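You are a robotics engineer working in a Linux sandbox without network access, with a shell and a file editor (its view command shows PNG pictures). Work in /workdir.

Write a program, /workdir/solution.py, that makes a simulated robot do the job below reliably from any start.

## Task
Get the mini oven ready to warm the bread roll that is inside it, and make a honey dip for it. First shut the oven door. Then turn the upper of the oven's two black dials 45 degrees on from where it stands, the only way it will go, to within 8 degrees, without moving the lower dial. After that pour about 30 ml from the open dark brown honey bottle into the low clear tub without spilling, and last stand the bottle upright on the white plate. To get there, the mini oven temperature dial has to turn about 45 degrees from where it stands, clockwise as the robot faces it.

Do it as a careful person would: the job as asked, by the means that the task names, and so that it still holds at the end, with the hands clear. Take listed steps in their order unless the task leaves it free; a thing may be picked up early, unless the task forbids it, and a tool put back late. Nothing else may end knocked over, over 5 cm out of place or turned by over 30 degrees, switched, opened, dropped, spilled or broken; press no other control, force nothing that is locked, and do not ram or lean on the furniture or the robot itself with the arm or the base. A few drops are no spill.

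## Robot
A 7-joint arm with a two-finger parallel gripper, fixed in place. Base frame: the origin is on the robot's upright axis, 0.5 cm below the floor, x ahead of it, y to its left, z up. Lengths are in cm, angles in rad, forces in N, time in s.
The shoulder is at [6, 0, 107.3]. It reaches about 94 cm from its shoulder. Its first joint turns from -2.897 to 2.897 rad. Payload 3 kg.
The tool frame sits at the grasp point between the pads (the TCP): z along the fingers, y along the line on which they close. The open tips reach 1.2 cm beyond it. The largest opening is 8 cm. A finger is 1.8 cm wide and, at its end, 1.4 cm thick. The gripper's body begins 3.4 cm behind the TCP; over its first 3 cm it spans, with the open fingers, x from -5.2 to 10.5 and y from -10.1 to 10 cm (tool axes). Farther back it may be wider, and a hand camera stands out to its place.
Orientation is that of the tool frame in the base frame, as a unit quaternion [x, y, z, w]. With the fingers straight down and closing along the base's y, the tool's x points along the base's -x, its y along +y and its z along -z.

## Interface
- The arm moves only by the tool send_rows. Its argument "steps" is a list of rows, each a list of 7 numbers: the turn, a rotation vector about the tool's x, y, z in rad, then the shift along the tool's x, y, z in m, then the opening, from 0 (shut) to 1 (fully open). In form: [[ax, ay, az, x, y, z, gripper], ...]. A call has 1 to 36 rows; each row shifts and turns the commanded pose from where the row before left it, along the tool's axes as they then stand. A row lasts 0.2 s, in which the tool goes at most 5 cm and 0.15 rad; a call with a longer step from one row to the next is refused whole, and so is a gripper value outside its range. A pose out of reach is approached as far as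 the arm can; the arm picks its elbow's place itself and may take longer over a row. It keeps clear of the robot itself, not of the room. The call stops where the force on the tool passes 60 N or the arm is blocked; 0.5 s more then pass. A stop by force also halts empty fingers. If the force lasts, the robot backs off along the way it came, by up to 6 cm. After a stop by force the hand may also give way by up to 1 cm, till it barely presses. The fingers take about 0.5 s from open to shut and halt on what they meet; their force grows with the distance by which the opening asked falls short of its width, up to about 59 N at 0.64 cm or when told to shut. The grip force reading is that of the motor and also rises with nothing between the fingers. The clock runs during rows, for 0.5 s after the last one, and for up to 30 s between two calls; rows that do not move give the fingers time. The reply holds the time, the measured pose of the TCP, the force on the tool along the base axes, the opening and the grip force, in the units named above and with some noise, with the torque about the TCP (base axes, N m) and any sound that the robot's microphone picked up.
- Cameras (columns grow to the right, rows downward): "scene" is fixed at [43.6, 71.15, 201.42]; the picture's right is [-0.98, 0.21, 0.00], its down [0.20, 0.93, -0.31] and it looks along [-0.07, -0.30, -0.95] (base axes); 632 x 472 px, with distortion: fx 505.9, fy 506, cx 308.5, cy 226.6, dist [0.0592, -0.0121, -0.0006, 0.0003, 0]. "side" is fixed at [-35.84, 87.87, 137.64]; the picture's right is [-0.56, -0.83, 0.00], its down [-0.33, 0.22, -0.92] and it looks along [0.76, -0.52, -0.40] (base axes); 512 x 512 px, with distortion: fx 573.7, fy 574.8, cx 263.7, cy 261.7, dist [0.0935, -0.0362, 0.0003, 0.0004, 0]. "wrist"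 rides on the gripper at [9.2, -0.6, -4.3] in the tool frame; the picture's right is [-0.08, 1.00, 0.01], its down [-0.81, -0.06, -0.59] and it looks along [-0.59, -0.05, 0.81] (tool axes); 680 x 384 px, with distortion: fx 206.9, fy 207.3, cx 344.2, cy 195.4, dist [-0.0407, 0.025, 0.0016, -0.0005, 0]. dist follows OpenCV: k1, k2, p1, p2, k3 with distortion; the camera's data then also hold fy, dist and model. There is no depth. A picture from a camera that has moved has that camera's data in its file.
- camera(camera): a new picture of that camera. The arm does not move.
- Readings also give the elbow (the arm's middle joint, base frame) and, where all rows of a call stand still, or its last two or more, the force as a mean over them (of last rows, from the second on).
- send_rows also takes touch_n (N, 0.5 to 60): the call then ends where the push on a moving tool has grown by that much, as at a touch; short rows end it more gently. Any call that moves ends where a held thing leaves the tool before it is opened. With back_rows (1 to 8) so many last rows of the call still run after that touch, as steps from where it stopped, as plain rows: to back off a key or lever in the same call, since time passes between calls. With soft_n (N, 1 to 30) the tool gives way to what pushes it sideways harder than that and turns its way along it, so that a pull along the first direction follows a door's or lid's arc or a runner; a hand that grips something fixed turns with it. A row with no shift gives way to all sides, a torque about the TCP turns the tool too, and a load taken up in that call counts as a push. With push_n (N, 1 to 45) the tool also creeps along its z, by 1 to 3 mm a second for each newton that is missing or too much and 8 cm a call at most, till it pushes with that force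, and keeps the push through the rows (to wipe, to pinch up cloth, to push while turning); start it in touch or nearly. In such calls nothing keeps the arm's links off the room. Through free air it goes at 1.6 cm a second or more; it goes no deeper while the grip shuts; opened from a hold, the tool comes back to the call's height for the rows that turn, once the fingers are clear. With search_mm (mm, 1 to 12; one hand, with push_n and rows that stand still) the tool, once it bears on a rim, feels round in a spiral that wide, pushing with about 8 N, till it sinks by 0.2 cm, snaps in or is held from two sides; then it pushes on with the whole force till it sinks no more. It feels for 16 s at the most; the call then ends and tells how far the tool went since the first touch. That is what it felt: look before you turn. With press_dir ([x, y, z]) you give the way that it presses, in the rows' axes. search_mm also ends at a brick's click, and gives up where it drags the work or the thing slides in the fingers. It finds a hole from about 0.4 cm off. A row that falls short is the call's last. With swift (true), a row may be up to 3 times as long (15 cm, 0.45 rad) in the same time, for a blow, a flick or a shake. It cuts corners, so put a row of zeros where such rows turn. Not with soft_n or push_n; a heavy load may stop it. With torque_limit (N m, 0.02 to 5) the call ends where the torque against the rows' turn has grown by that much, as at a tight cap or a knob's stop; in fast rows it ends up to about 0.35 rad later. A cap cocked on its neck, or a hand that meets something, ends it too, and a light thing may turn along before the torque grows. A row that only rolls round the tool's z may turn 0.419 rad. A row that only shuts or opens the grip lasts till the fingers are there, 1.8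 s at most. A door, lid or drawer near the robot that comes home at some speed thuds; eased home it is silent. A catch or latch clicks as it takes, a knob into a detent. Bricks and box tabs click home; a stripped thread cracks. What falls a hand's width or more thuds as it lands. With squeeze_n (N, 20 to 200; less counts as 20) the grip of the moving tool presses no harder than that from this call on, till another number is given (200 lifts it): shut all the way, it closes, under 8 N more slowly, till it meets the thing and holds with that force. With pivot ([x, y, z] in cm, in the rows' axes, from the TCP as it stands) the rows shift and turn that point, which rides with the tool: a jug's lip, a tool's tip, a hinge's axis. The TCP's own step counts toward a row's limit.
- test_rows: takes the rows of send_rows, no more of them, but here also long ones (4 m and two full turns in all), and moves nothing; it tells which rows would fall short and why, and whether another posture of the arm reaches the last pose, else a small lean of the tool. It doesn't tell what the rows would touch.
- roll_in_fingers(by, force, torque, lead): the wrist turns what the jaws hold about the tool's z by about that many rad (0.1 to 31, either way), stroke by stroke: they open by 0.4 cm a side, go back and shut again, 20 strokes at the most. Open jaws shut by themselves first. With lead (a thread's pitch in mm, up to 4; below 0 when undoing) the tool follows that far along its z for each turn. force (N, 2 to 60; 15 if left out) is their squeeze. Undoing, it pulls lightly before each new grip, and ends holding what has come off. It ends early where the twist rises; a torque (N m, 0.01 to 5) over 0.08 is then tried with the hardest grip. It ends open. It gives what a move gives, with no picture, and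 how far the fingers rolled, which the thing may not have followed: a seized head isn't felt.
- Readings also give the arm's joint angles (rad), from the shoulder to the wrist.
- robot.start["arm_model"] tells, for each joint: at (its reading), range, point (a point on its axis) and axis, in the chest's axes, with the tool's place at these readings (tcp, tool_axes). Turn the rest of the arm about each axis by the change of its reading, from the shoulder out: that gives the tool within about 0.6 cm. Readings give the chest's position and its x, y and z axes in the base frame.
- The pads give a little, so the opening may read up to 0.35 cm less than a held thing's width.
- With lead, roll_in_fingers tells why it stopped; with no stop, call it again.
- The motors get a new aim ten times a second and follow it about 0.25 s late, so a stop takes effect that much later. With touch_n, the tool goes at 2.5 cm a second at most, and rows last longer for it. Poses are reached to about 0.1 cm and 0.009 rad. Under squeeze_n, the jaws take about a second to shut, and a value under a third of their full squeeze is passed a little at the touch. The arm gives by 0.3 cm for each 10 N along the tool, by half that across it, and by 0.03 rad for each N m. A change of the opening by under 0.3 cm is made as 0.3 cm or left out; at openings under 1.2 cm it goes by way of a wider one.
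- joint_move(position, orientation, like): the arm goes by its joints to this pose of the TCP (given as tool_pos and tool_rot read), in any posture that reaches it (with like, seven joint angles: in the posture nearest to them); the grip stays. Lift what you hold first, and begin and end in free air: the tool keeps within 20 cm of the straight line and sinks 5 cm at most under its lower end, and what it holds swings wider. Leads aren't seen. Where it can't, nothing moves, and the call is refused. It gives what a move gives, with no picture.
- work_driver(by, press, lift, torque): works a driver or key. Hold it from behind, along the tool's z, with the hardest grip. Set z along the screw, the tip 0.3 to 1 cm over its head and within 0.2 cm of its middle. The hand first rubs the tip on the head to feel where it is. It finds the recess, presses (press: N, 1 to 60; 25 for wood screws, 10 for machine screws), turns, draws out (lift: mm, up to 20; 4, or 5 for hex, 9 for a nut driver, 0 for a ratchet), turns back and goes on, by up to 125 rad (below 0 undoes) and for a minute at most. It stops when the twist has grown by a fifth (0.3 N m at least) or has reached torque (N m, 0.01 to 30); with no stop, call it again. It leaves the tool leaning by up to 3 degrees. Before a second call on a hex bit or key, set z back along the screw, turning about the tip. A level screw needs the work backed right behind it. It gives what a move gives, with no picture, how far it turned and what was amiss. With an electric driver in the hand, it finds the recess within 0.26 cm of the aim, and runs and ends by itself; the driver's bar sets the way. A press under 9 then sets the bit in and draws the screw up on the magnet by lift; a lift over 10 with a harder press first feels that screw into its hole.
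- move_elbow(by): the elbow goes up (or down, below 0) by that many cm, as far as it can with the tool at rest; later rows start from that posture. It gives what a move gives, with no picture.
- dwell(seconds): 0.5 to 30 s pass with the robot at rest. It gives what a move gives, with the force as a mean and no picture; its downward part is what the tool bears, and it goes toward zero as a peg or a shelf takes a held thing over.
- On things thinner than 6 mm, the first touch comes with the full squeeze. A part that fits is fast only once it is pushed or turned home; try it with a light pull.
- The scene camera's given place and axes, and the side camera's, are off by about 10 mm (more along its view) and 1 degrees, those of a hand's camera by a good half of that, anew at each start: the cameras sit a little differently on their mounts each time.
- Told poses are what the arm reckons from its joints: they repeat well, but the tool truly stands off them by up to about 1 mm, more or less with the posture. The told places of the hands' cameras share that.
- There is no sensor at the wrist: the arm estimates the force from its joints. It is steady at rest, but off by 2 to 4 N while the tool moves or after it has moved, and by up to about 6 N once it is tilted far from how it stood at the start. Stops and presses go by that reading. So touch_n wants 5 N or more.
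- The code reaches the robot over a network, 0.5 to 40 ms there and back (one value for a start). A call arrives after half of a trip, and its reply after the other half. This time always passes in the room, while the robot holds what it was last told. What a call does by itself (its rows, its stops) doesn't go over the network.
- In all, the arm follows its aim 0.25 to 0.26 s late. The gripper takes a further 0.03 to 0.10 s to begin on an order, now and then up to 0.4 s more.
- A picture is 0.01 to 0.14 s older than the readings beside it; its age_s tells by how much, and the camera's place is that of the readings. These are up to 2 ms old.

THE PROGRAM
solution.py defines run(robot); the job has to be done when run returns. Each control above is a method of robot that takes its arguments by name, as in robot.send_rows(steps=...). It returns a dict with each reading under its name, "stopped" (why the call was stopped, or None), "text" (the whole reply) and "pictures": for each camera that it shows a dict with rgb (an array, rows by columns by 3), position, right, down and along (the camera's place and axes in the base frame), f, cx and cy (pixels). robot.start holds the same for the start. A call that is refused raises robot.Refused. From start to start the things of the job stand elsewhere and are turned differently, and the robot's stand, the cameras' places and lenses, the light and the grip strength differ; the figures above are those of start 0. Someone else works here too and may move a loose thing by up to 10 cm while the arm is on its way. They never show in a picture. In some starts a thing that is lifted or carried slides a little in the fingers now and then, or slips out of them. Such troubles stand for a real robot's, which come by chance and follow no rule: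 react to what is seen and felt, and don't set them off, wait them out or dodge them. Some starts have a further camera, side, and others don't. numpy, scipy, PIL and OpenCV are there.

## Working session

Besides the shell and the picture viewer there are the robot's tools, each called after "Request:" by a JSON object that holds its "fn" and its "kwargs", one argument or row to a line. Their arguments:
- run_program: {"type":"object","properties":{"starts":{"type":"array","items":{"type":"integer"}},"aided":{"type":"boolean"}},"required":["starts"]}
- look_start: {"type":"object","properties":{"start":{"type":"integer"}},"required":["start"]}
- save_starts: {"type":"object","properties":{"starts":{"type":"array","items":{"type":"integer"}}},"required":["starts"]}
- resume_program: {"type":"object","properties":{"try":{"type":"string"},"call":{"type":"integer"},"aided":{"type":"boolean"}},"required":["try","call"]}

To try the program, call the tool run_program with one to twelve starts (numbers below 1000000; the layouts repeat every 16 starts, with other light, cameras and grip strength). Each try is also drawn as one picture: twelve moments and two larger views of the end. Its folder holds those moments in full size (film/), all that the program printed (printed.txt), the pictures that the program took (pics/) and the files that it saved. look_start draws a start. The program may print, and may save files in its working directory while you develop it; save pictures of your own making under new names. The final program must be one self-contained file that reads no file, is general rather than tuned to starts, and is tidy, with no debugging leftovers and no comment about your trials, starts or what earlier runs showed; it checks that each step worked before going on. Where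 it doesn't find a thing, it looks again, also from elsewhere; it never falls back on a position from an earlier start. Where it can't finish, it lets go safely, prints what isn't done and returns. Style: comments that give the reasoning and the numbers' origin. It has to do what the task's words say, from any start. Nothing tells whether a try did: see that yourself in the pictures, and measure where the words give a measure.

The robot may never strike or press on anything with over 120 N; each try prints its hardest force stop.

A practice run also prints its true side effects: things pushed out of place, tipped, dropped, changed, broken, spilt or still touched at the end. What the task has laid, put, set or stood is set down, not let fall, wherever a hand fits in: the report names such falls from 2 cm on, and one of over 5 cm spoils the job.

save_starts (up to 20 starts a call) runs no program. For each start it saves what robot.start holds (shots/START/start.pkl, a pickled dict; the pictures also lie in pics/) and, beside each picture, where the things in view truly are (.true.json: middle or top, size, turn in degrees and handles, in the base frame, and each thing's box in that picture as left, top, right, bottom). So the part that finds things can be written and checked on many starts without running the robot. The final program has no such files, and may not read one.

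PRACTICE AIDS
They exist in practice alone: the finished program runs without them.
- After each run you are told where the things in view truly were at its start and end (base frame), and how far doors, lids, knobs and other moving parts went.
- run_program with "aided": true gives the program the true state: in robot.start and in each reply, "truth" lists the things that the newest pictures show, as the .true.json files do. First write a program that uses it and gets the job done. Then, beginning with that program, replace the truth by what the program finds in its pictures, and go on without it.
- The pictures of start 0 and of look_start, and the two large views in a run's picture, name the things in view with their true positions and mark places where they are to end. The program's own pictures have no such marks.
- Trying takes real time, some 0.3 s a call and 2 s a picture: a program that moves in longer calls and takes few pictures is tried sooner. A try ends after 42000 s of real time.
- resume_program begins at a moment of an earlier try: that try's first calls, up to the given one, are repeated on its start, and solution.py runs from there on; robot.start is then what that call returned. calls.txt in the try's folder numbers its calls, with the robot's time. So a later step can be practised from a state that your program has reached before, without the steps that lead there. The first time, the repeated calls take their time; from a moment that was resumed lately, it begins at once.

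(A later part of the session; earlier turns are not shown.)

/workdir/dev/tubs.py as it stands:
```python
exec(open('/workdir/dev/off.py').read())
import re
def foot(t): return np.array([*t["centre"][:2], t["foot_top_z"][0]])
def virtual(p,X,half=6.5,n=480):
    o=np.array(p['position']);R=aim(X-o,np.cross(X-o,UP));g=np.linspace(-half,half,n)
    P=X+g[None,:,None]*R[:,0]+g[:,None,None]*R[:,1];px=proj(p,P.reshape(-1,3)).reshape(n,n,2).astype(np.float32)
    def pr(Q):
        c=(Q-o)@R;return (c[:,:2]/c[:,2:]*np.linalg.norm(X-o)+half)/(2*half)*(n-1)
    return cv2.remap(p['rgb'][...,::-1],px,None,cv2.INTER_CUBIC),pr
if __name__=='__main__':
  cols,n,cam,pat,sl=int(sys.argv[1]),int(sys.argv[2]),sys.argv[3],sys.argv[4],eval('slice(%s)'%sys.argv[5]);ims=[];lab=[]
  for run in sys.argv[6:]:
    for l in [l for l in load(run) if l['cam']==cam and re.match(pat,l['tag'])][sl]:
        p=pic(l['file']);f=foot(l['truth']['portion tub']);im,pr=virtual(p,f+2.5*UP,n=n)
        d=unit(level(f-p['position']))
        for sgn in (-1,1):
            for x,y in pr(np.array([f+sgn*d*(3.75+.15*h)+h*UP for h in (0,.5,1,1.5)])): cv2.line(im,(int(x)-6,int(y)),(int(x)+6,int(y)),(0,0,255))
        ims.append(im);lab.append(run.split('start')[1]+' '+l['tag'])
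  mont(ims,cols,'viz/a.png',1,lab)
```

Request:
{"fn": "run_program", "kwargs": {
  "starts": [2,3,4,5,6,8,9,10,11,13,14,15],
  "aided": true
}}

```text
start 2: the program crashed; ended at 118 s after 78 calls; force stops 0; side effects: honey is still touched; picture: runs/011_start2/film.png
truly, at the start (base frame, cm): mini oven door middle [7.6, 62.2, 86.0], turned to 88.0 degrees (shut 0.0, open 88.0); mini oven temperature dial middle [31.5, 57.0, 102.6], turned to -0.0 degrees (shut 0.0, open 270.0); honey bottle middle [31.8, 51.4, 92.2], turned -167.0 degrees; portion tub middle [54.5, 36.4, 90.3], turned -119.0 degrees; side plate middle [71.2, 29.8, 88.3], turned -150.0 degrees; mini oven timer dial middle [31.5, 57.0, 92.7], turned to -0.0 degrees (shut 0.0, open 270.0)
truly, at the end (base frame, cm): mini oven door middle [15.1, 71.7, 97.7], turned to -0.0 degrees (shut 0.0, open 88.0); mini oven temperature dial middle [31.5, 57.0, 102.6], turned to 44.8 degrees (shut 0.0, open 270.0); honey bottle middle [11.4, 60.8, 104.2], turned -151.0 degrees; portion tub middle [54.5, 36.4, 90.3], turned -119.0 degrees; side plate middle [71.2, 29.8, 88.3], turned -150.0 degrees; mini oven timer dial middle [31.5, 57.0, 92.7], turned to -0.0 degrees (shut 0.0, open 270.0)
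truly, parts that move: mini oven door turns from 0 (shut) to 88 (open) degrees: 88 at the start, -0 to 88 on the way, -0 at the end; mini oven temperature dial turns from 0 (shut) to 270 (open) degrees: -0 at the start, -0 to 44.8 on the way, 44.8 at the end; mini oven timer dial turns from 0 (shut) to 270 (open) degrees: -0 at the start, -0 to -0 on the way, -0 at the end; toaster lever slides from 0 (shut) to 82 (open) mm: -0 at the start, -0 to -0 on the way, -0 at the end; toaster browning dial turns from 0 (shut) to 250 (open) degrees: 100 at the start, 100 to 100 on the way, 100 at the end; toaster cancel button slides from 0 (shut) to 2 (open) mm: -0 at the start, -0 to -0 on the way, -0 at the end
pick 30 0.0 0 [4.48, 3.19] 34.7 collar az 231
place 15 -0.04 -1.6
dial (90, -20) 3.11 [-1.5, 6.9, -0.1]
pick 10 0.0 0 [4.4, 3.14] 35.2 collar az 247
Traceback (most recent call last):
  File "solution.py", line 690, in run
    try: j.run()
         ~~~~~^^
  File "solution.py", line 680, in run
    s.pick((Grip(10),),h,lambda held:[pour_stage(k,held)]);s.pour()
                                                           ~~~~~~^^
  File "solution.py", line 657, in pour
    w=plans[0][2];print('pour',w.detail);yaw,side,height,offset=w.detail
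      ~~~~~^^^
IndexError: list index out of range

start 3: the program ran to its end; ended at 219 s after 185 calls; force stops 0; side effects: none; picture: runs/011_start3/film.png
truly, at the start (base frame, cm): mini oven door middle [57.8, 34.2, 86.6], turned to 88.0 degrees (shut 0.0, open 88.0); mini oven temperature dial middle [69.6, 12.8, 103.3], turned to -0.0 degrees (shut 0.0, open 270.0); honey bottle middle [64.8, 4.7, 92.9], turned -140.0 degrees; portion tub middle [62.2, -11.1, 91.0], turned -86.0 degrees; side plate middle [72.3, -33.1, 89.0], turned 81.0 degrees; mini oven timer dial middle [69.6, 12.8, 93.4], turned to -0.0 degrees (shut 0.0, open 270.0)
truly, at the end (base frame, cm): mini oven door middle [69.9, 34.9, 98.4], turned to -0.0 degrees (shut 0.0, open 88.0); mini oven temperature dial middle [69.6, 12.8, 103.3], turned to 45.1 degrees (shut 0.0, open 270.0); honey bottle middle [72.2, -32.8, 97.4], turned -150.0 degrees; portion tub middle [62.2, -11.1, 91.0], turned -86.0 degrees; side plate middle [72.3, -33.1, 89.0], turned 81.0 degrees; mini oven timer dial middle [69.6, 12.8, 93.4], turned to -0.0 degrees (shut 0.0, open 270.0); toaster cancel button middle [73.8, -9.1, 91.6], slid to -0.0 (shut 0.0, open 0.2); toaster browning dial middle [73.8, -15.3, 91.6], turned to 100.0 degrees (shut 0.0, open 250.0); toaster lever middle [85.1, -11.6, 100.2], slid to -0.0 (shut 0.0, open 7.4); toaster middle [88.4, -11.4, 97.2], turned -87.0 degrees; left base unit door middle [59.1, -18.0, 50.1], turned to 0.0 degrees (shut 0.0, open 108.0)
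truly, parts that move: mini oven door turns from 0 (shut) to 88 (open) degrees: 88 at the start, 0 to 88 on the way, -0 at the end; mini oven temperature dial turns from 0 (shut) to 270 (open) degrees: -0 at the start, -0 to 45.1 on the way, 45.1 at the end; mini oven timer dial turns from 0 (shut) to 270 (open) degrees: -0 at the start, -0 to -0 on the way, -0 at the end; toaster lever slides from 0 (shut) to 74 (open) mm: -0 at the start, -0 to -0 on the way, -0 at the end; toaster browning dial turns from 0 (shut) to 250 (open) degrees: 100 at the start, 100 to 100 on the way, 100 at the end; toaster cancel button slides from 0 (shut) to 2 (open) mm: -0 at the start, -0 to -0 on the way, -0 at the end; kitchen timer dial turns from 0 (shut) to 355 (open) degrees: 0 at the start, 0 to 0 on the way, 0 at the end; left base unit door turns from 0 (shut) to 108 (open) degrees: 0 at the start, 0 to 0 on the way, 0 at the end
pick 30 0.0 0 [3.71, 3.2] 54.4 collar az 307
place 30 -0.05 -4.4
dial (90, -20) 3.1 [-0.2, 1.1, -3.3]
pick 10 0.0 0 [4.58, 3.17] 53.8 collar az 337
pour (-45, -1, 12, 1.3)
  SLID pour 91.5 161.0 [-0.1   0.24 -0.03] 3.14
onset 91.5 0.23 52.9
  settled 0.57
   [-1  0 11 16 18 20 20 20 21 20 20 20 19 19] [55 64 74 80 80 80 80 80 80]
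  settled 0.95
  SLID over 204.9 [-0.16 -0.02 -0.32] 3.14
place -45 0.45 -5.5
  MOVED bottle placed 210.5 [64.16 -0.96  2.75] [63.83 -1.09  2.4 ]
-0.0 45.1

start 4: the program ran to its end; ended at 274 s after 258 calls; force stops 0; side effects: none; picture: runs/011_start4/film.png
truly, at the start (base frame, cm): mini oven door middle [8.8, 62.2, 92.6], turned to 88.0 degrees (shut 0.0, open 88.0); mini oven temperature dial middle [32.6, 56.4, 109.2], turned to -0.0 degrees (shut 0.0, open 270.0); honey bottle middle [31.6, 44.3, 98.8], turned 92.0 degrees; portion tub middle [47.1, 30.1, 90.0], turned 115.0 degrees; side plate middle [68.7, 25.9, 88.0], turned 137.0 degrees; mini oven timer dial middle [32.6, 56.4, 99.3], turned to -0.0 degrees (shut 0.0, open 270.0)
truly, at the end (base frame, cm): mini oven door middle [16.6, 71.5, 104.3], turned to -0.0 degrees (shut 0.0, open 88.0); mini oven temperature dial middle [32.6, 56.4, 109.2], turned to 44.7 degrees (shut 0.0, open 270.0); honey bottle middle [71.6, 26.2, 96.4], turned 50.0 degrees; portion tub middle [47.1, 30.1, 90.0], turned 115.0 degrees; side plate middle [68.7, 25.9, 88.0], turned 137.0 degrees; toaster cancel button middle [51.8, 44.5, 90.9], slid to -0.0 (shut 0.0, open 0.2); toaster browning dial middle [56.0, 40.6, 90.9], turned to 100.0 degrees (shut 0.0, open 250.0); mini oven timer dial middle [32.6, 56.4, 99.3], turned to -0.0 degrees (shut 0.0, open 270.0); toaster lever middle [61.1, 51.2, 100.0], slid to -0.0 (shut 0.0, open 7.8); toaster middle [63.1, 53.7, 96.7], turned -40.0 degrees
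truly, parts that move: mini oven door turns from 0 (shut) to 88 (open) degrees: 88 at the start, -0 to 88 on the way, -0 at the end; mini oven temperature dial turns from 0 (shut) to 270 (open) degrees: -0 at the start, -0 to 44.7 on the way, 44.7 at the end; mini oven timer dial turns from 0 (shut) to 270 (open) degrees: -0 at the start, -0 to -0 on the way, -0 at the end; toaster lever slides from 0 (shut) to 78 (open) mm: -0 at the start, -0 to -0 on the way, -0 at the end; toaster browning dial turns from 0 (shut) to 250 (open) degrees: 100 at the start, 100 to 100 on the way, 100 at the end; toaster cancel button slides from 0 (shut) to 2 (open) mm: -0 at the start, -0 to -0 on the way, -0 at the end; kitchen timer dial turns from 0 (shut) to 355 (open) degrees: 0 at the start, 0 to 0 on the way, 0 at the end
pick 30 0.0 0 [4.26, 3.19] 22.5 collar az 132
place 0 -0.03 -0.4
dial (90, -10) 3.13 [0.3, -2.8, 4.6]
pick 10 0.0 0 [4.23, 3.19] 18.2 collar az 129
pour (-45, -1, 12, 1.3)
  SLID tilt38 120.2 [-0.05 -0.13 -0.44] 3.19
  SLID pour 63 123.6 [-0.63  3.37  0.32] 3.25
  SLID pour 96.0 157.9 [-0.61  3.63  0.4 ] 3.25
onset 99.0 0.06 22.4
  settled 0.18
   [154   0   6   8   7   4   4   5   6   4   5   5   6   4] [15 14 15 15 15 15 15 15 15]
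  settled 0.43
  SLID rest 102.0 0 203.1 [-0.6   3.9   0.54] 3.28
   [-11   0   7  12  14  12  11  15  16  14  15  15  14  11] [41 41 48 53 53 54 54 54 54]
  settled 0.74
   [-1  0  4  5  3  3  4  6  5  6  8  7  7  5] [80 86 86 86 86 86 86 86 86]
  SLID settled 255.4 [-0.6   4.11  0.71] 3.28
  settled 0.78
  SLID upright 258.4 [ 0.03  1.6  -0.38] 3.19
place -45 1.0 -1.8
  MOVED bottle placed 267.6 [65.27 -1.68 -3.6 ] [67.35  0.32 -4.5 ]
-0.0 44.7

start 5: the program ran to its end; ended at 255 s after 243 calls; force stops 0; side effects: none; picture: runs/011_start5/film.png
truly, at the start (base frame, cm): mini oven door middle [13.7, 65.5, 85.5], turned to 88.0 degrees (shut 0.0, open 88.0); mini oven temperature dial middle [36.0, 56.9, 101.7], turned to 0.0 degrees (shut 0.0, open 270.0); honey bottle middle [28.5, 49.8, 91.6], turned -26.0 degrees; portion tub middle [47.4, 30.8, 88.7], turned 164.0 degrees; side plate middle [68.3, 22.7, 86.8], turned 134.0 degrees
truly, at the end (base frame, cm): mini oven door middle [22.3, 73.6, 96.9], turned to -0.0 degrees (shut 0.0, open 88.0); mini oven temperature dial middle [36.0, 56.9, 101.7], turned to 45.4 degrees (shut 0.0, open 270.0); honey bottle middle [69.2, 22.8, 95.0], turned -58.0 degrees; portion tub middle [47.4, 30.8, 88.7], turned 164.0 degrees; side plate middle [68.3, 22.7, 86.8], turned 134.0 degrees; toaster cancel button middle [53.4, 43.7, 89.3], slid to -0.0 (shut 0.0, open 0.2); toaster browning dial middle [57.3, 39.0, 89.3], turned to 100.0 degrees (shut 0.0, open 250.0); mini oven timer dial middle [36.0, 56.9, 92.1], turned to -0.0 degrees (shut 0.0, open 270.0); toaster lever middle [63.0, 48.5, 97.6], slid to -0.0 (shut 0.0, open 7.1); toaster middle [65.2, 50.5, 94.7], turned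 -47.0 degrees; left base unit door middle [47.5, 27.2, 48.8], turned to 0.0 degrees (shut 0.0, open 108.0)
truly, parts that move: mini oven door turns from 0 (shut) to 88 (open) degrees: 88 at the start, -0 to 88 on the way, -0 at the end; mini oven temperature dial turns from 0 (shut) to 270 (open) degrees: 0 at the start, 0 to 45.4 on the way, 45.4 at the end; mini oven timer dial turns from 0 (shut) to 270 (open) degrees: -0 at the start, -0 to -0 on the way, -0 at the end; toaster cancel button slides from 0 (shut) to 2 (open) mm: -0 at the start, -0 to -0 on the way, -0 at the end; toaster lever slides from 0 (shut) to 71 (open) mm: -0 at the start, -0 to -0 on the way, -0 at the end; toaster browning dial turns from 0 (shut) to 250 (open) degrees: 100 at the start, 100 to 100 on the way, 100 at the end; kitchen timer dial turns from 0 (shut) to 355 (open) degrees: 0 at the start, 0 to 0 on the way, 0 at the end; left base unit door turns from 0 (shut) to 108 (open) degrees: 0 at the start, 0 to 0 on the way, 0 at the end
pick 10 0.0 0 [4.21, 3.08] 32.1 collar az 21
  SLID gripped 52.8 [ 0.11 -0.2   0.13] 3.08
place 15 -0.14 -3.3
dial (60, 0) 3.05 [0.1, 2.3, 1.3]
pick 10 0.0 0 [4.48, 3.1] 32.8 collar az 32
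pour (-45, -1, 12, 1.3)
  SLID pour 63 119.0 [0.03 0.24 0.06] 3.08
onset 91.5 0.11 32.5
  settled 0.25
   [-2  0  0  1  1  0  0 -1  1  1  1  0  0  0] [27 26 27 27 26 26 26 26 26]
  settled 0.37
   [-6  0  7  9  8  7  7  8  9  8  9  9  9  8] [32 33 39 41 41 41 41 41 41]
  settled 0.76
   [-12   0  10  16  18  19  20  20  19  19  19  21  21  20] [67 77 85 86 86 86 86 86 86]
  settled 0.81
place -45 0.18 -4.1
  MOVED bottle placed 249.1 [66.45 -1.07  1.41] [66.99 -0.31  1.33]
-0.0 45.4

start 6: the program ran to its end; ended at 273 s after 236 calls; force stops 0; side effects: none; picture: runs/011_start6/film.png
truly, at the start (base frame, cm): mini oven door middle [7.6, 71.2, 82.5], turned to 88.0 degrees (shut 0.0, open 88.0); mini oven temperature dial middle [30.8, 65.6, 98.7], turned to -0.0 degrees (shut 0.0, open 270.0); honey bottle middle [28.0, 61.0, 88.5], turned -88.0 degrees; portion tub middle [46.4, 43.4, 86.7], turned 57.0 degrees; side plate middle [70.0, 42.1, 84.7], turned -150.0 degrees
truly, at the end (base frame, cm): mini oven door middle [15.1, 80.3, 93.9], turned to -0.0 degrees (shut 0.0, open 88.0); mini oven temperature dial middle [30.8, 65.6, 98.7], turned to 45.1 degrees (shut 0.0, open 270.0); honey bottle middle [14.3, 72.7, 88.5], turned -82.0 degrees; portion tub middle [46.4, 43.4, 86.7], turned 57.0 degrees; side plate middle [70.0, 42.1, 84.7], turned -150.0 degrees; mini oven timer dial middle [30.8, 65.6, 89.0], turned to -0.0 degrees (shut 0.0, open 270.0)
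truly, parts that move: mini oven door turns from 0 (shut) to 88 (open) degrees: 88 at the start, -0 to 88 on the way, -0 at the end; mini oven temperature dial turns from 0 (shut) to 270 (open) degrees: -0 at the start, -0 to 45.1 on the way, 45.1 at the end; mini oven timer dial turns from 0 (shut) to 270 (open) degrees: -0 at the start, -0 to -0 on the way, -0 at the end; toaster lever slides from 0 (shut) to 70 (open) mm: -0 at the start, -0 to -0 on the way, -0 at the end; toaster browning dial turns from 0 (shut) to 250 (open) degrees: 100 at the start, 100 to 100 on the way, 100 at the end; toaster cancel button slides from 0 (shut) to 2 (open) mm: -0 at the start, -0 to -0 on the way, -0 at the end; kitchen timer dial turns from 0 (shut) to 355 (open) degrees: 0 at the start, 0 to 0 on the way, 0 at the end
pick 30 0.0 0 [3.58, 3.1] 53.3 collar az 311
place 15 -0.0 -3.4
dial (90, -10) 3.06 [0.0, -1.0, -4.8]
pick 10 0.0 0 [4.39, 3.08] 52.0 collar az 327
pour (-45, -1, 12, 1.3)
onset 90.0 0.13 50.8
  settled 0.31
  SLID rest 91.5 0 173.7 [-0.05  0.43 -0.09] 3.02
   [11  0  0  0  1  0  0  0  3 -1  0 -3 -3 -4] [27 27 27 27 27 27 27 27 27]
  SLID settled 198.2 [-0.08  1.02 -0.17] 3.02
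  settled 0.43
   [-9  0  4  2 -3 -2 -5 -3 -3 -3 -6 -2 -3 -4] [38 38 38 38 38 38 38 38 38]
  settled 0.49
   [-6  0  3  5  5  6  5  6  9  7  7  5  7  6] [43 47 48 48 48 48 48 48 48]
  settled 0.64
place 0 0.5 -2.9
  MOVED bottle placed 268.6 [-0.11 -9.88 -1.68] [ 0.44 -6.53 -2.26]
TROUBLE the arm has no clear way to bottle 269.8

start 8: the program ran to its end; ended at 313 s after 273 calls; force stops 1, the hardest at 86 N; side effects: portion tub was pushed out of place; portion tub is still touched; picture: runs/011_start8/film.png
truly, at the start (base frame, cm): mini oven door middle [10.7, 66.2, 84.3], turned to 88.0 degrees (shut 0.0, open 88.0); mini oven temperature dial middle [33.9, 60.7, 100.5], turned to -0.0 degrees (shut 0.0, open 270.0); honey bottle middle [35.9, 51.2, 90.3], turned 42.0 degrees; portion tub middle [52.5, 40.5, 88.5], turned -16.0 degrees; side plate middle [70.2, 32.2, 86.5], turned 154.0 degrees; mini oven timer dial middle [33.9, 60.7, 90.8], turned to -0.0 degrees (shut 0.0, open 270.0)
truly, at the end (base frame, cm): mini oven door middle [18.1, 75.3, 95.7], turned to -0.0 degrees (shut 0.0, open 88.0); mini oven temperature dial middle [33.9, 60.7, 100.5], turned to 44.4 degrees (shut 0.0, open 270.0); honey bottle middle [72.0, 32.8, 94.8], turned 16.0 degrees; portion tub middle [53.9, 38.6, 88.4], turned -51.0 degrees; side plate middle [70.2, 32.2, 86.5], turned 154.0 degrees; toaster browning dial middle [56.8, 45.3, 89.2], turned to 100.0 degrees (shut 0.0, open 250.0); toaster cancel button middle [52.6, 49.3, 89.2], slid to -0.0 (shut 0.0, open 0.2); toaster lever middle [61.7, 55.9, 97.8], slid to -0.0 (shut 0.0, open 7.4); toaster middle [63.8, 58.4, 94.7], turned -39.0 degrees; mini oven timer dial middle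 [33.9, 60.7, 90.8], turned to -0.0 degrees (shut 0.0, open 270.0); left base unit door middle [49.3, 32.8, 48.5], turned to 0.0 degrees (shut 0.0, open 108.0); macadamia pouch middle [83.8, 53.9, 97.3], turned -132.0 degrees; kitchen timer middle [90.2, 41.1, 87.4], turned 15.0 degrees; kitchen timer dial middle [90.2, 41.1, 90.6], turned to 0.0 degrees (shut 0.0, open 355.0); slice of bread middle [88.0, 17.0, 86.8]; side plate middle [87.9, 16.9, 86.5], turned 141.0 degrees
truly, parts that move: mini oven door turns from 0 (shut) to 88 (open) degrees: 88 at the start, -0 to 88 on the way, -0 at the end; mini oven temperature dial turns from 0 (shut) to 270 (open) degrees: -0 at the start, -0 to 44.4 on the way, 44.4 at the end; mini oven timer dial turns from 0 (shut) to 270 (open) degrees: -0 at the start, -0 to -0 on the way, -0 at the end; toaster lever slides from 0 (shut) to 74 (open) mm: -0 at the start, -0 to -0 on the way, -0 at the end; toaster browning dial turns from 0 (shut) to 250 (open) degrees: 100 at the start, 100 to 100 on the way, 100 at the end; toaster cancel button slides from 0 (shut) to 2 (open) mm: -0 at the start, -0 to -0 on the way, -0 at the end; kitchen timer dial turns from 0 (shut) to 355 (open) degrees: 0 at the start, 0 to 0 on the way, 0 at the end; left base unit door turns from 0 (shut) to 108 (open) degrees: 0 at the start, 0 to 0 on the way, 0 at the end
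pick 30 0.0 -6 [3.53, 3.07] 61.4 collar az 87
place 15 -0.03 -2.1
dial (90, -20) 3.04 [6.2, 2.5, 0.5]
pick 10 0.0 6 [3.67, 3.11] 61.3 collar az 98
  LOST 118.6 [ -0.14 -10.88   4.48] 0.0 []
  MOVED bottle lost 120.1 [-0.11 -9.98 -2.26] [  0.8  -10.95  -2.26]
pick 10 0.0 0 [3.59, 3.11] 61.0 collar az 102
  LOST 143.7 [  0.7  -11.03   8.3 ] 0.0 []
pick 10 0.0 0 [3.61, 3.11] 61.6 collar az 101
pour (-30, -1, 12, 1.3)
  SLID tilt55 177.4 [-0.11  0.54 -0.02] 3.11
onset 88.5 0.06 61.4
  settled 0.21
   [-3  0  0 -1 -1  0  0  3  3  3  3  3  3  3] [20 20 20 20 20 20 20 20 20]
  settled 0.24
  SLID rest 91.5 7 250.5 [-0.17  0.8   0.06] 3.11
   [-3  0 -2 -2 -4 -4 -5 -3 -1  0  1 -1 -3 -3] [30 29 30 30 30 30 30 30 30]
  settled 0.41
   [-6  0  1  3  3  4  5  4  2  2  4  4  2  2] [39 49 53 53 53 53 53 53 53]
  settled 0.62
place -45 0.57 -2.8
  MOVED bottle placed 305.4 [65.37 -0.69  2.74] [66.45  0.81  2.26]
-0.0 44.4

start 9: the program ran to its end; ended at 264 s after 237 calls; force stops 0; side effects: none; picture: runs/011_start9/film.png
truly, at the start (base frame, cm): mini oven door middle [21.4, 66.8, 86.1], turned to 88.0 degrees (shut 0.0, open 88.0); mini oven temperature dial middle [43.5, 56.4, 102.7], turned to 0.0 degrees (shut 0.0, open 270.0); honey bottle middle [39.1, 47.8, 92.3], turned -80.0 degrees; portion tub middle [56.0, 25.2, 90.4], turned -23.0 degrees; side plate middle [73.6, 19.6, 88.4], turned 119.0 degrees; toaster browning dial middle [65.9, 36.4, 91.4], turned to 100.0 degrees (shut 0.0, open 250.0); toaster cancel button middle [62.1, 41.6, 91.4], slid to -0.0 (shut 0.0, open 0.2); toaster lever middle [72.1, 45.6, 100.9], slid to -0.0 (shut 0.0, open 8.1); toaster middle [74.4, 47.5, 97.5], turned -51.0 degrees
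truly, at the end (base frame, cm): mini oven door middle [30.8, 74.4, 97.8], turned to -0.0 degrees (shut 0.0, open 88.0); mini oven temperature dial middle [43.5, 56.4, 102.7], turned to 45.5 degrees (shut 0.0, open 270.0); honey bottle middle [73.6, 19.8, 96.8], turned -101.0 degrees; portion tub middle [56.0, 25.2, 90.4], turned -23.0 degrees; side plate middle [73.6, 19.6, 88.4], turned 119.0 degrees; toaster cancel button middle [62.1, 41.6, 91.4], slid to -0.0 (shut 0.0, open 0.2); toaster browning dial middle [65.9, 36.4, 91.4], turned to 100.0 degrees (shut 0.0, open 250.0); mini oven timer dial middle [43.5, 56.4, 92.8], turned to -0.0 degrees (shut 0.0, open 270.0); toaster lever middle [72.1, 45.6, 100.9], slid to -0.0 (shut 0.0, open 8.1); left base unit door middle [54.8, 25.0, 49.5], turned to 0.0 degrees (shut 0.0, open 108.0); toaster middle [74.4, 47.5, 97.5], turned -51.0 degrees
truly, parts that move: mini oven door turns from 0 (shut) to 88 (open) degrees: 88 at the start, 0 to 88 on the way, -0 at the end; mini oven temperature dial turns from 0 (shut) to 270 (open) degrees: 0 at the start, 0 to 45.5 on the way, 45.5 at the end; toaster browning dial turns from 0 (shut) to 250 (open) degrees: 100 at the start, 100 to 100 on the way, 100 at the end; toaster cancel button slides from 0 (shut) to 2 (open) mm: -0 at the start, -0 to -0 on the way, -0 at the end; toaster lever slides from 0 (shut) to 81 (open) mm: -0 at the start, -0 to -0 on the way, -0 at the end; mini oven timer dial turns from 0 (shut) to 270 (open) degrees: -0 at the start, -0 to -0 on the way, -0 at the end; kitchen timer dial turns from 0 (shut) to 355 (open) degrees: 0 at the start, 0 to 0 on the way, 0 at the end; left base unit door turns from 0 (shut) to 108 (open) degrees: 0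 at the start, 0 to 0 on the way, 0 at the end
pick 10 0.0 -6 [4.42, 3.17] 43.6 collar az 337
place 15 -0.0 -3.5
dial (90, -10) 3.12 [-0.4, -0.7, 4.3]
pick 10 0.0 0 [4.44, 3.17] 43.7 collar az 353
pour (-45, -1, 12, 1.3)
onset 88.5 0.01 43.8
  settled 0.12
   [ 2  0  1  4  4  6  3  3  1  1  2 -2 -2 -3] [12 12 13 13 13 13 12 12 13]
  settled 0.19
   [ 1  0  1  0  2  2  2  1  0 -1 -3 -3 -2  0] [20 20 20 20 20 20 20 20 20]
  settled 0.34
   [-11   0   9  12  15  15  18  18  17  17  17  16  15  15] [31 45 58 60 60 60 60 60 60]
  settled 0.77
place -45 0.09 -2.1
-0.0 45.5

start 10: the program ran to its end; ended at 264 s after 237 calls; force stops 0; side effects: none; picture: runs/011_start10/film.png
truly, at the start (base frame, cm): mini oven door middle [18.4, 64.6, 87.1], turned to 88.0 degrees (shut 0.0, open 88.0); mini oven temperature dial middle [40.4, 54.6, 103.5], turned to 0.0 degrees (shut 0.0, open 270.0); honey bottle middle [35.1, 50.8, 93.3], turned 62.0 degrees; portion tub middle [47.1, 34.2, 89.2], turned -30.0 degrees; side plate middle [68.1, 13.4, 87.2], turned 46.0 degrees
truly, at the end (base frame, cm): mini oven door middle [27.6, 72.2, 98.7], turned to -0.0 degrees (shut 0.0, open 88.0); mini oven temperature dial middle [40.4, 54.6, 103.5], turned to 44.5 degrees (shut 0.0, open 270.0); honey bottle middle [68.4, 13.3, 95.5], turned -7.0 degrees; portion tub middle [47.1, 34.2, 89.2], turned -30.0 degrees; side plate middle [68.1, 13.4, 87.2], turned 46.0 degrees; mini oven timer dial middle [40.4, 54.6, 93.8], turned to -0.0 degrees (shut 0.0, open 270.0); toaster cancel button middle [57.3, 40.4, 89.8], slid to -0.0 (shut 0.0, open 0.2); toaster browning dial middle [60.9, 35.6, 89.8], turned to 100.0 degrees (shut 0.0, open 250.0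); toaster lever middle [67.1, 44.6, 98.1], slid to -0.0 (shut 0.0, open 7.2); toaster middle [69.4, 46.5, 95.2], turned -50.0 degrees
truly, parts that move: mini oven door turns from 0 (shut) to 88 (open) degrees: 88 at the start, -0 to 88 on the way, -0 at the end; mini oven temperature dial turns from 0 (shut) to 270 (open) degrees: 0 at the start, 0 to 44.6 on the way, 44.5 at the end; mini oven timer dial turns from 0 (shut) to 270 (open) degrees: -0 at the start, -0 to -0 on the way, -0 at the end; toaster lever slides from 0 (shut) to 72 (open) mm: -0 at the start, -0 to -0 on the way, -0 at the end; toaster browning dial turns from 0 (shut) to 250 (open) degrees: 100 at the start, 100 to 100 on the way, 100 at the end; toaster cancel button slides from 0 (shut) to 2 (open) mm: -0 at the start, -0 to -0 on the way, -0 at the end; kitchen timer dial turns from 0 (shut) to 355 (open) degrees: 0 at the start, 0 to 0 on the way, 0 at the end
pick 10 0.0 0 [3.86, 3.1] 53.3 collar az 112
place 15 -0.06 -2.5
dial (90, -20) 3.08 [-1.1, 5.9, -0.1]
pick 10 0.0 0 [4.14, 3.13] 53.3 collar az 126
pour (-45, -1, 12, 1.3)
onset 88.5 0.05 53.1
  settled 0.17
   [-34   0   3   4   3   4   5   3   3   3   4   5   8   9] [18 25 30 30 30 30 30 30 30]
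  settled 0.41
   [1 0 4 7 7 6 6 6 7 7 8 8 7 7] [45 51 54 54 54 54 54 54 54]
  settled 0.62
   [ 0  0  9 14 17 18 17 17 17 17 16 16 19 20] [59 65 74 78 78 78 78 78 78]
  settled 0.91
place -75 0.16 -3.8
-0.0 44.5

start 11: the program ran to its end; ended at 38 s after 22 calls; force stops 0; side effects: none; picture: runs/011_start11/film.png
truly, at the start (base frame, cm): mini oven door middle [22.0, 63.3, 83.3], turned to 88.0 degrees (shut 0.0, open 88.0); mini oven temperature dial middle [43.5, 53.2, 99.4], turned to -0.0 degrees (shut 0.0, open 270.0); honey bottle middle [48.4, 45.0, 89.3], turned 32.0 degrees; portion tub middle [51.1, 29.7, 87.5], turned -153.0 degrees; side plate middle [75.8, 19.7, 85.5], turned -108.0 degrees
truly, at the end (base frame, cm): mini oven door middle [31.1, 70.7, 94.7], turned to -0.0 degrees (shut 0.0, open 88.0); mini oven temperature dial middle [43.5, 53.2, 99.4], turned to -0.0 degrees (shut 0.0, open 270.0); honey bottle middle [48.4, 45.0, 89.3], turned 32.0 degrees; portion tub middle [51.1, 29.7, 87.5], turned -153.0 degrees; side plate middle [75.8, 19.7, 85.5], turned -108.0 degrees; mini oven timer dial middle [43.5, 53.2, 89.8], turned to -0.0 degrees (shut 0.0, open 270.0); toaster browning dial middle [63.6, 34.4, 88.0], turned to 100.0 degrees (shut 0.0, open 250.0); toaster lever middle [69.8, 42.9, 96.1], slid to -0.0 (shut 0.0, open 6.9); toaster middle [72.0, 44.7, 93.2], turned -51.0 degrees
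truly, parts that move: mini oven door turns from 0 (shut) to 88 (open) degrees: 88 at the start, -0 to 88 on the way, -0 at the end; mini oven temperature dial turns from 0 (shut) to 270 (open) degrees: -0 at the start, -0 to -0 on the way, -0 at the end; mini oven timer dial turns from 0 (shut) to 270 (open) degrees: -0 at the start, -0 to -0 on the way, -0 at the end; toaster lever slides from 0 (shut) to 69 (open) mm: -0 at the start, -0 to -0 on the way, -0 at the end; toaster browning dial turns from 0 (shut) to 250 (open) degrees: 100 at the start, 100 to 100 on the way, 100 at the end; toaster cancel button slides from 0 (shut) to 2 (open) mm: -0 at the start, -0 to -0 on the way, -0 at the end
TROUBLE the arm has no clear way to bottle 34.8

start 13: the program ran to its end; ended at 265 s after 236 calls; force stops 0; side effects: none; picture: runs/011_start13/film.png
truly, at the start (base frame, cm): mini oven door middle [19.7, 63.9, 87.9], turned to 88.0 degrees (shut 0.0, open 88.0); mini oven temperature dial middle [42.2, 53.2, 104.9], turned to 0.0 degrees (shut 0.0, open 270.0); honey bottle middle [41.0, 44.5, 94.3], turned 87.0 degrees; portion tub middle [54.0, 31.4, 92.3], turned -66.0 degrees; side plate middle [76.4, 18.1, 90.3], turned -37.0 degrees; mini oven timer dial middle [42.2, 53.2, 94.8], turned to -0.0 degrees (shut 0.0, open 270.0)
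truly, at the end (base frame, cm): mini oven door middle [29.3, 71.6, 99.9], turned to -0.0 degrees (shut 0.0, open 88.0); mini oven temperature dial middle [42.2, 53.2, 104.9], turned to 46.5 degrees (shut 0.0, open 270.0); honey bottle middle [25.4, 64.4, 94.3], turned 130.0 degrees; portion tub middle [54.0, 31.4, 92.3], turned -66.0 degrees; side plate middle [76.4, 18.1, 90.3], turned -37.0 degrees; mini oven timer dial middle [42.2, 53.2, 94.8], turned to -0.0 degrees (shut 0.0, open 270.0); bread roll middle [41.8, 82.1, 99.6]
truly, parts that move: mini oven door turns from 0 (shut) to 88 (open) degrees: 88 at the start, -0 to 88 on the way, -0 at the end; mini oven temperature dial turns from 0 (shut) to 270 (open) degrees: 0 at the start, 0 to 46.5 on the way, 46.5 at the end; mini oven timer dial turns from 0 (shut) to 270 (open) degrees: -0 at the start, -0 to -0 on the way, -0 at the end; toaster lever slides from 0 (shut) to 76 (open) mm: -0 at the start, -0 to -0 on the way, -0 at the end; toaster browning dial turns from 0 (shut) to 250 (open) degrees: 100 at the start, 100 to 100 on the way, 100 at the end; toaster cancel button slides from 0 (shut) to 2 (open) mm: -0 at the start, -0 to -0 on the way, -0 at the end; kitchen timer dial turns from 0 (shut) to 355 (open) degrees: 0 at the start, 0 to 0 on the way, 0 at the end
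pick 10 0.0 -6 [4.58, 3.17] 49.0 collar az 145
place 15 -0.11 -3.1
dial (90, -20) 3.17 [0.0, -5.0, 2.6]
pick 10 0.0 0 [4.64, 3.23] 48.5 collar az 158
pour (-30, -1, 12, 1.3)
onset 90.0 0.11 47.9
  settled 0.25
  SLID rest 91.5 0 165.2 [-0.06  2.29  0.44] 3.17
   [ 6  0  1  2  1  0  0  0 -2 -3 -4 -2 -4 -4] [22 22 22 22 22 22 22 22 22]
  settled 0.28
   [-1  0  1  1  2  3  3  3  4  3  1 -1 -3 -3] [23 23 23 23 23 23 23 23 23]
  settled 0.31
   [ 0  0  1  1 -1 -1 -2 -1 -1 -1 -2 -2  0  1] [25 25 25 25 25 25 25 25 25]
  settled 0.31
  SLID over 253.9 [0.02 1.56 0.09] 3.17
place 15 0.44 -2.9
  MOVED bottle placed 259.9 [ -0.12 -10.08  -1.77] [-0.76 -7.41 -2.25]
TROUBLE the arm has no clear way to bottle 261.3

start 14: the program ran to its end; ended at 263 s after 237 calls; force stops 0; side effects: none; picture: runs/011_start14/film.png
truly, at the start (base frame, cm): mini oven door middle [16.0, 67.7, 84.9], turned to 88.0 degrees (shut 0.0, open 88.0); mini oven temperature dial middle [38.9, 60.8, 101.2], turned to 0.0 degrees (shut 0.0, open 270.0); honey bottle middle [42.6, 53.5, 91.0], turned 55.0 degrees; portion tub middle [52.2, 39.4, 89.1], turned 33.0 degrees; side plate middle [67.7, 24.6, 87.1], turned 60.0 degrees; mini oven timer dial middle [38.9, 60.8, 91.5], turned to -0.0 degrees (shut 0.0, open 270.0)
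truly, at the end (base frame, cm): mini oven door middle [24.0, 76.4, 96.4], turned to -0.0 degrees (shut 0.0, open 88.0); mini oven temperature dial middle [38.9, 60.8, 101.2], turned to 45.1 degrees (shut 0.0, open 270.0); honey bottle middle [69.4, 24.0, 95.4], turned 13.0 degrees; portion tub middle [52.2, 39.4, 89.1], turned 33.0 degrees; side plate middle [67.7, 24.6, 87.1], turned 60.0 degrees; mini oven timer dial middle [38.9, 60.8, 91.5], turned to -0.0 degrees (shut 0.0, open 270.0); toaster cancel button middle [57.2, 48.7, 90.1], slid to -0.0 (shut 0.0, open 0.2); toaster browning dial middle [61.4, 44.2, 90.1], turned to 100.0 degrees (shut 0.0, open 250.0); toaster lever middle [66.5, 54.3, 99.3], slid to -0.0 (shut 0.0, open 7.9); toaster middle [68.6, 56.6, 96.1], turned -43.0 degrees
truly, parts that move: mini oven door turns from 0 (shut) to 88 (open) degrees: 88 at the start, -0 to 88 on the way, -0 at the end; mini oven temperature dial turns from 0 (shut) to 270 (open) degrees: 0 at the start, 0 to 45.1 on the way, 45.1 at the end; mini oven timer dial turns from 0 (shut) to 270 (open) degrees: -0 at the start, -0 to -0 on the way, -0 at the end; toaster cancel button slides from 0 (shut) to 2 (open) mm: -0 at the start, -0 to -0 on the way, -0 at the end; toaster lever slides from 0 (shut) to 79 (open) mm: -0 at the start, -0 to -0 on the way, -0 at the end; toaster browning dial turns from 0 (shut) to 250 (open) degrees: 100 at the start, 100 to 100 on the way, 100 at the end; kitchen timer dial turns from 0 (shut) to 355 (open) degrees: 0 at the start, 0 to 0 on the way, 0 at the end
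pick 30 0.0 0 [3.59, 3.13] 28.9 collar az 98
  SLID lifted 56.7 [-0.2   0.37 -0.81] 3.08
place 15 0.76 -0.2
  MOVED bottle placed 65.5 [ 0.02 -9.99 -1.42] [-0.42 -9.73 -2.24]
dial (90, -20) 3.02 [-4.0, 0.6, 2.5]
pick 10 0.0 0 [4.21, 3.13] 28.9 collar az 128
pour (-45, -1, 12, 1.3)
  SLID tilt55 122.9 [-0.01  0.64 -0.14] 3.13
onset 88.5 0.04 28.8
  settled 0.20
   [-64   0   6   9  13  16  16  16  17  16  15  11   9   6] [22 29 41 41 41 41 41 41 41]
  settled 0.48
   [-3  0 -1 -5 -7 -8 -7 -6 -7 -8 -8 -6 -7 -6] [47 47 47 47 47 47 47 47 47]
  settled 0.57
  SLID rest 93.0 0 219.0 [-0.01  0.92 -0.11] 3.13
   [-15   0 117 127 135 139 138 136 139 139 140 138 141 138] [58 62 72 79 85 85 85 85 85]
  settled 0.95
place -75 0.47 -1.2
  MOVED bottle placed 256.0 [64.89 -8.25  2.73] [66.51 -7.63  2.35]
-0.0 45.1

start 15: the program ran to its end; ended at 254 s after 239 calls; force stops 0; side effects: none; picture: runs/011_start15/film.png
truly, at the start (base frame, cm): mini oven door middle [24.1, 68.9, 92.1], turned to 88.0 degrees (shut 0.0, open 88.0); mini oven temperature dial middle [37.0, 48.5, 108.4], turned to -0.0 degrees (shut 0.0, open 270.0); honey bottle middle [39.9, 40.5, 98.2], turned 119.0 degrees; portion tub middle [34.5, 24.9, 88.9], turned 140.0 degrees; side plate middle [42.7, 2.6, 86.9], turned -175.0 degrees
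truly, at the end (base frame, cm): mini oven door middle [36.0, 70.2, 103.6], turned to -0.0 degrees (shut 0.0, open 88.0); mini oven temperature dial middle [37.0, 48.5, 108.4], turned to 44.8 degrees (shut 0.0, open 270.0); honey bottle middle [31.9, 66.0, 98.2], turned 76.0 degrees; portion tub middle [34.5, 24.9, 88.9], turned 140.0 degrees; side plate middle [42.7, 2.6, 86.9], turned -175.0 degrees; mini oven timer dial middle [37.0, 48.5, 98.7], turned to -0.0 degrees (shut 0.0, open 270.0); bread roll middle [51.5, 72.3, 103.3]
truly, parts that move: mini oven door turns from 0 (shut) to 88 (open) degrees: 88 at the start, -0 to 88 on the way, -0 at the end; mini oven temperature dial turns from 0 (shut) to 270 (open) degrees: -0 at the start, -0 to 44.8 on the way, 44.8 at the end; mini oven timer dial turns from 0 (shut) to 270 (open) degrees: -0 at the start, -0 to -0 on the way, -0 at the end; toaster lever slides from 0 (shut) to 73 (open) mm: -0 at the start, -0 to -0 on the way, -0 at the end; toaster cancel button slides from 0 (shut) to 2 (open) mm: -0 at the start, -0 to -0 on the way, -0 at the end; toaster browning dial turns from 0 (shut) to 250 (open) degrees: 100 at the start, 100 to 100 on the way, 100 at the end; kitchen timer dial turns from 0 (shut) to 355 (open) degrees: 0 at the start, 0 to 0 on the way, 0 at the end
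pick 70 0 42 [3.12] 34.4 collar az 161
  SLID over 55.1 [ 0.03  0.08 -0.24] 3.07
place 0 0.18 -2.3
dial (60, 0) 3.09 [1.0, -4.0, 1.5]
pick 10 0.0 0 [3.07] 33.3 collar az 168
pour (-45, -1, 12, 1.3)
  SLID tilt38 111.2 [-0.02 -0.08 -1.09] 3.07
  SLID tilt55 112.6 [-0.05  0.64 -1.07] 3.07
  SLID pour 63 114.6 [-0.13  1.01 -1.  ] 3.07
onset 94.5 0.21 33.5
  SLID settled 156.7 [-0.06  1.79 -1.09] 3.07
  settled 0.52
   [ 2  0 -1 -1  1  2  4  8  9  9  8  7  7  7] [49 49 49 49 49 49 49 49 49]
  settled 0.62
   [65  0  0  3  0 -2 -2 -2 -2 -1 -1  0  0  1] [56 55 56 56 56 56 56 55 56]
  settled 0.74
  SLID rest 99.0 0 212.9 [-0.15  2.06 -0.99] 3.07
   [-11   0   7  16  18  20  20  20  20  18  17  16  15  14] [71 73 76 81 86 85 85 86 85]
  settled 0.93
  SLID upright 239.8 [ 0.01  1.73 -1.14] 3.07
place 0 1.57 -2.2
  MOVED bottle placed 249.6 [ 0.04 -9.87 -0.61] [-0.1  -4.59 -2.23]
TROUBLE the arm has no clear way to bottle 250.8
```

```bash
cd /workdir
tail -4 runs/011_start8/calls.txt | cut -c1-400; python dev/tubs.py 6 300 wrist 'settled|end' '-3,None' 011_start3 011_start4 011_start5 011_start9 011_start10 011_start14
```

```text
270 309.3 s joint_move
271 309.3 s camera
272 309.3 s camera
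273 312.5 s joint_move
```

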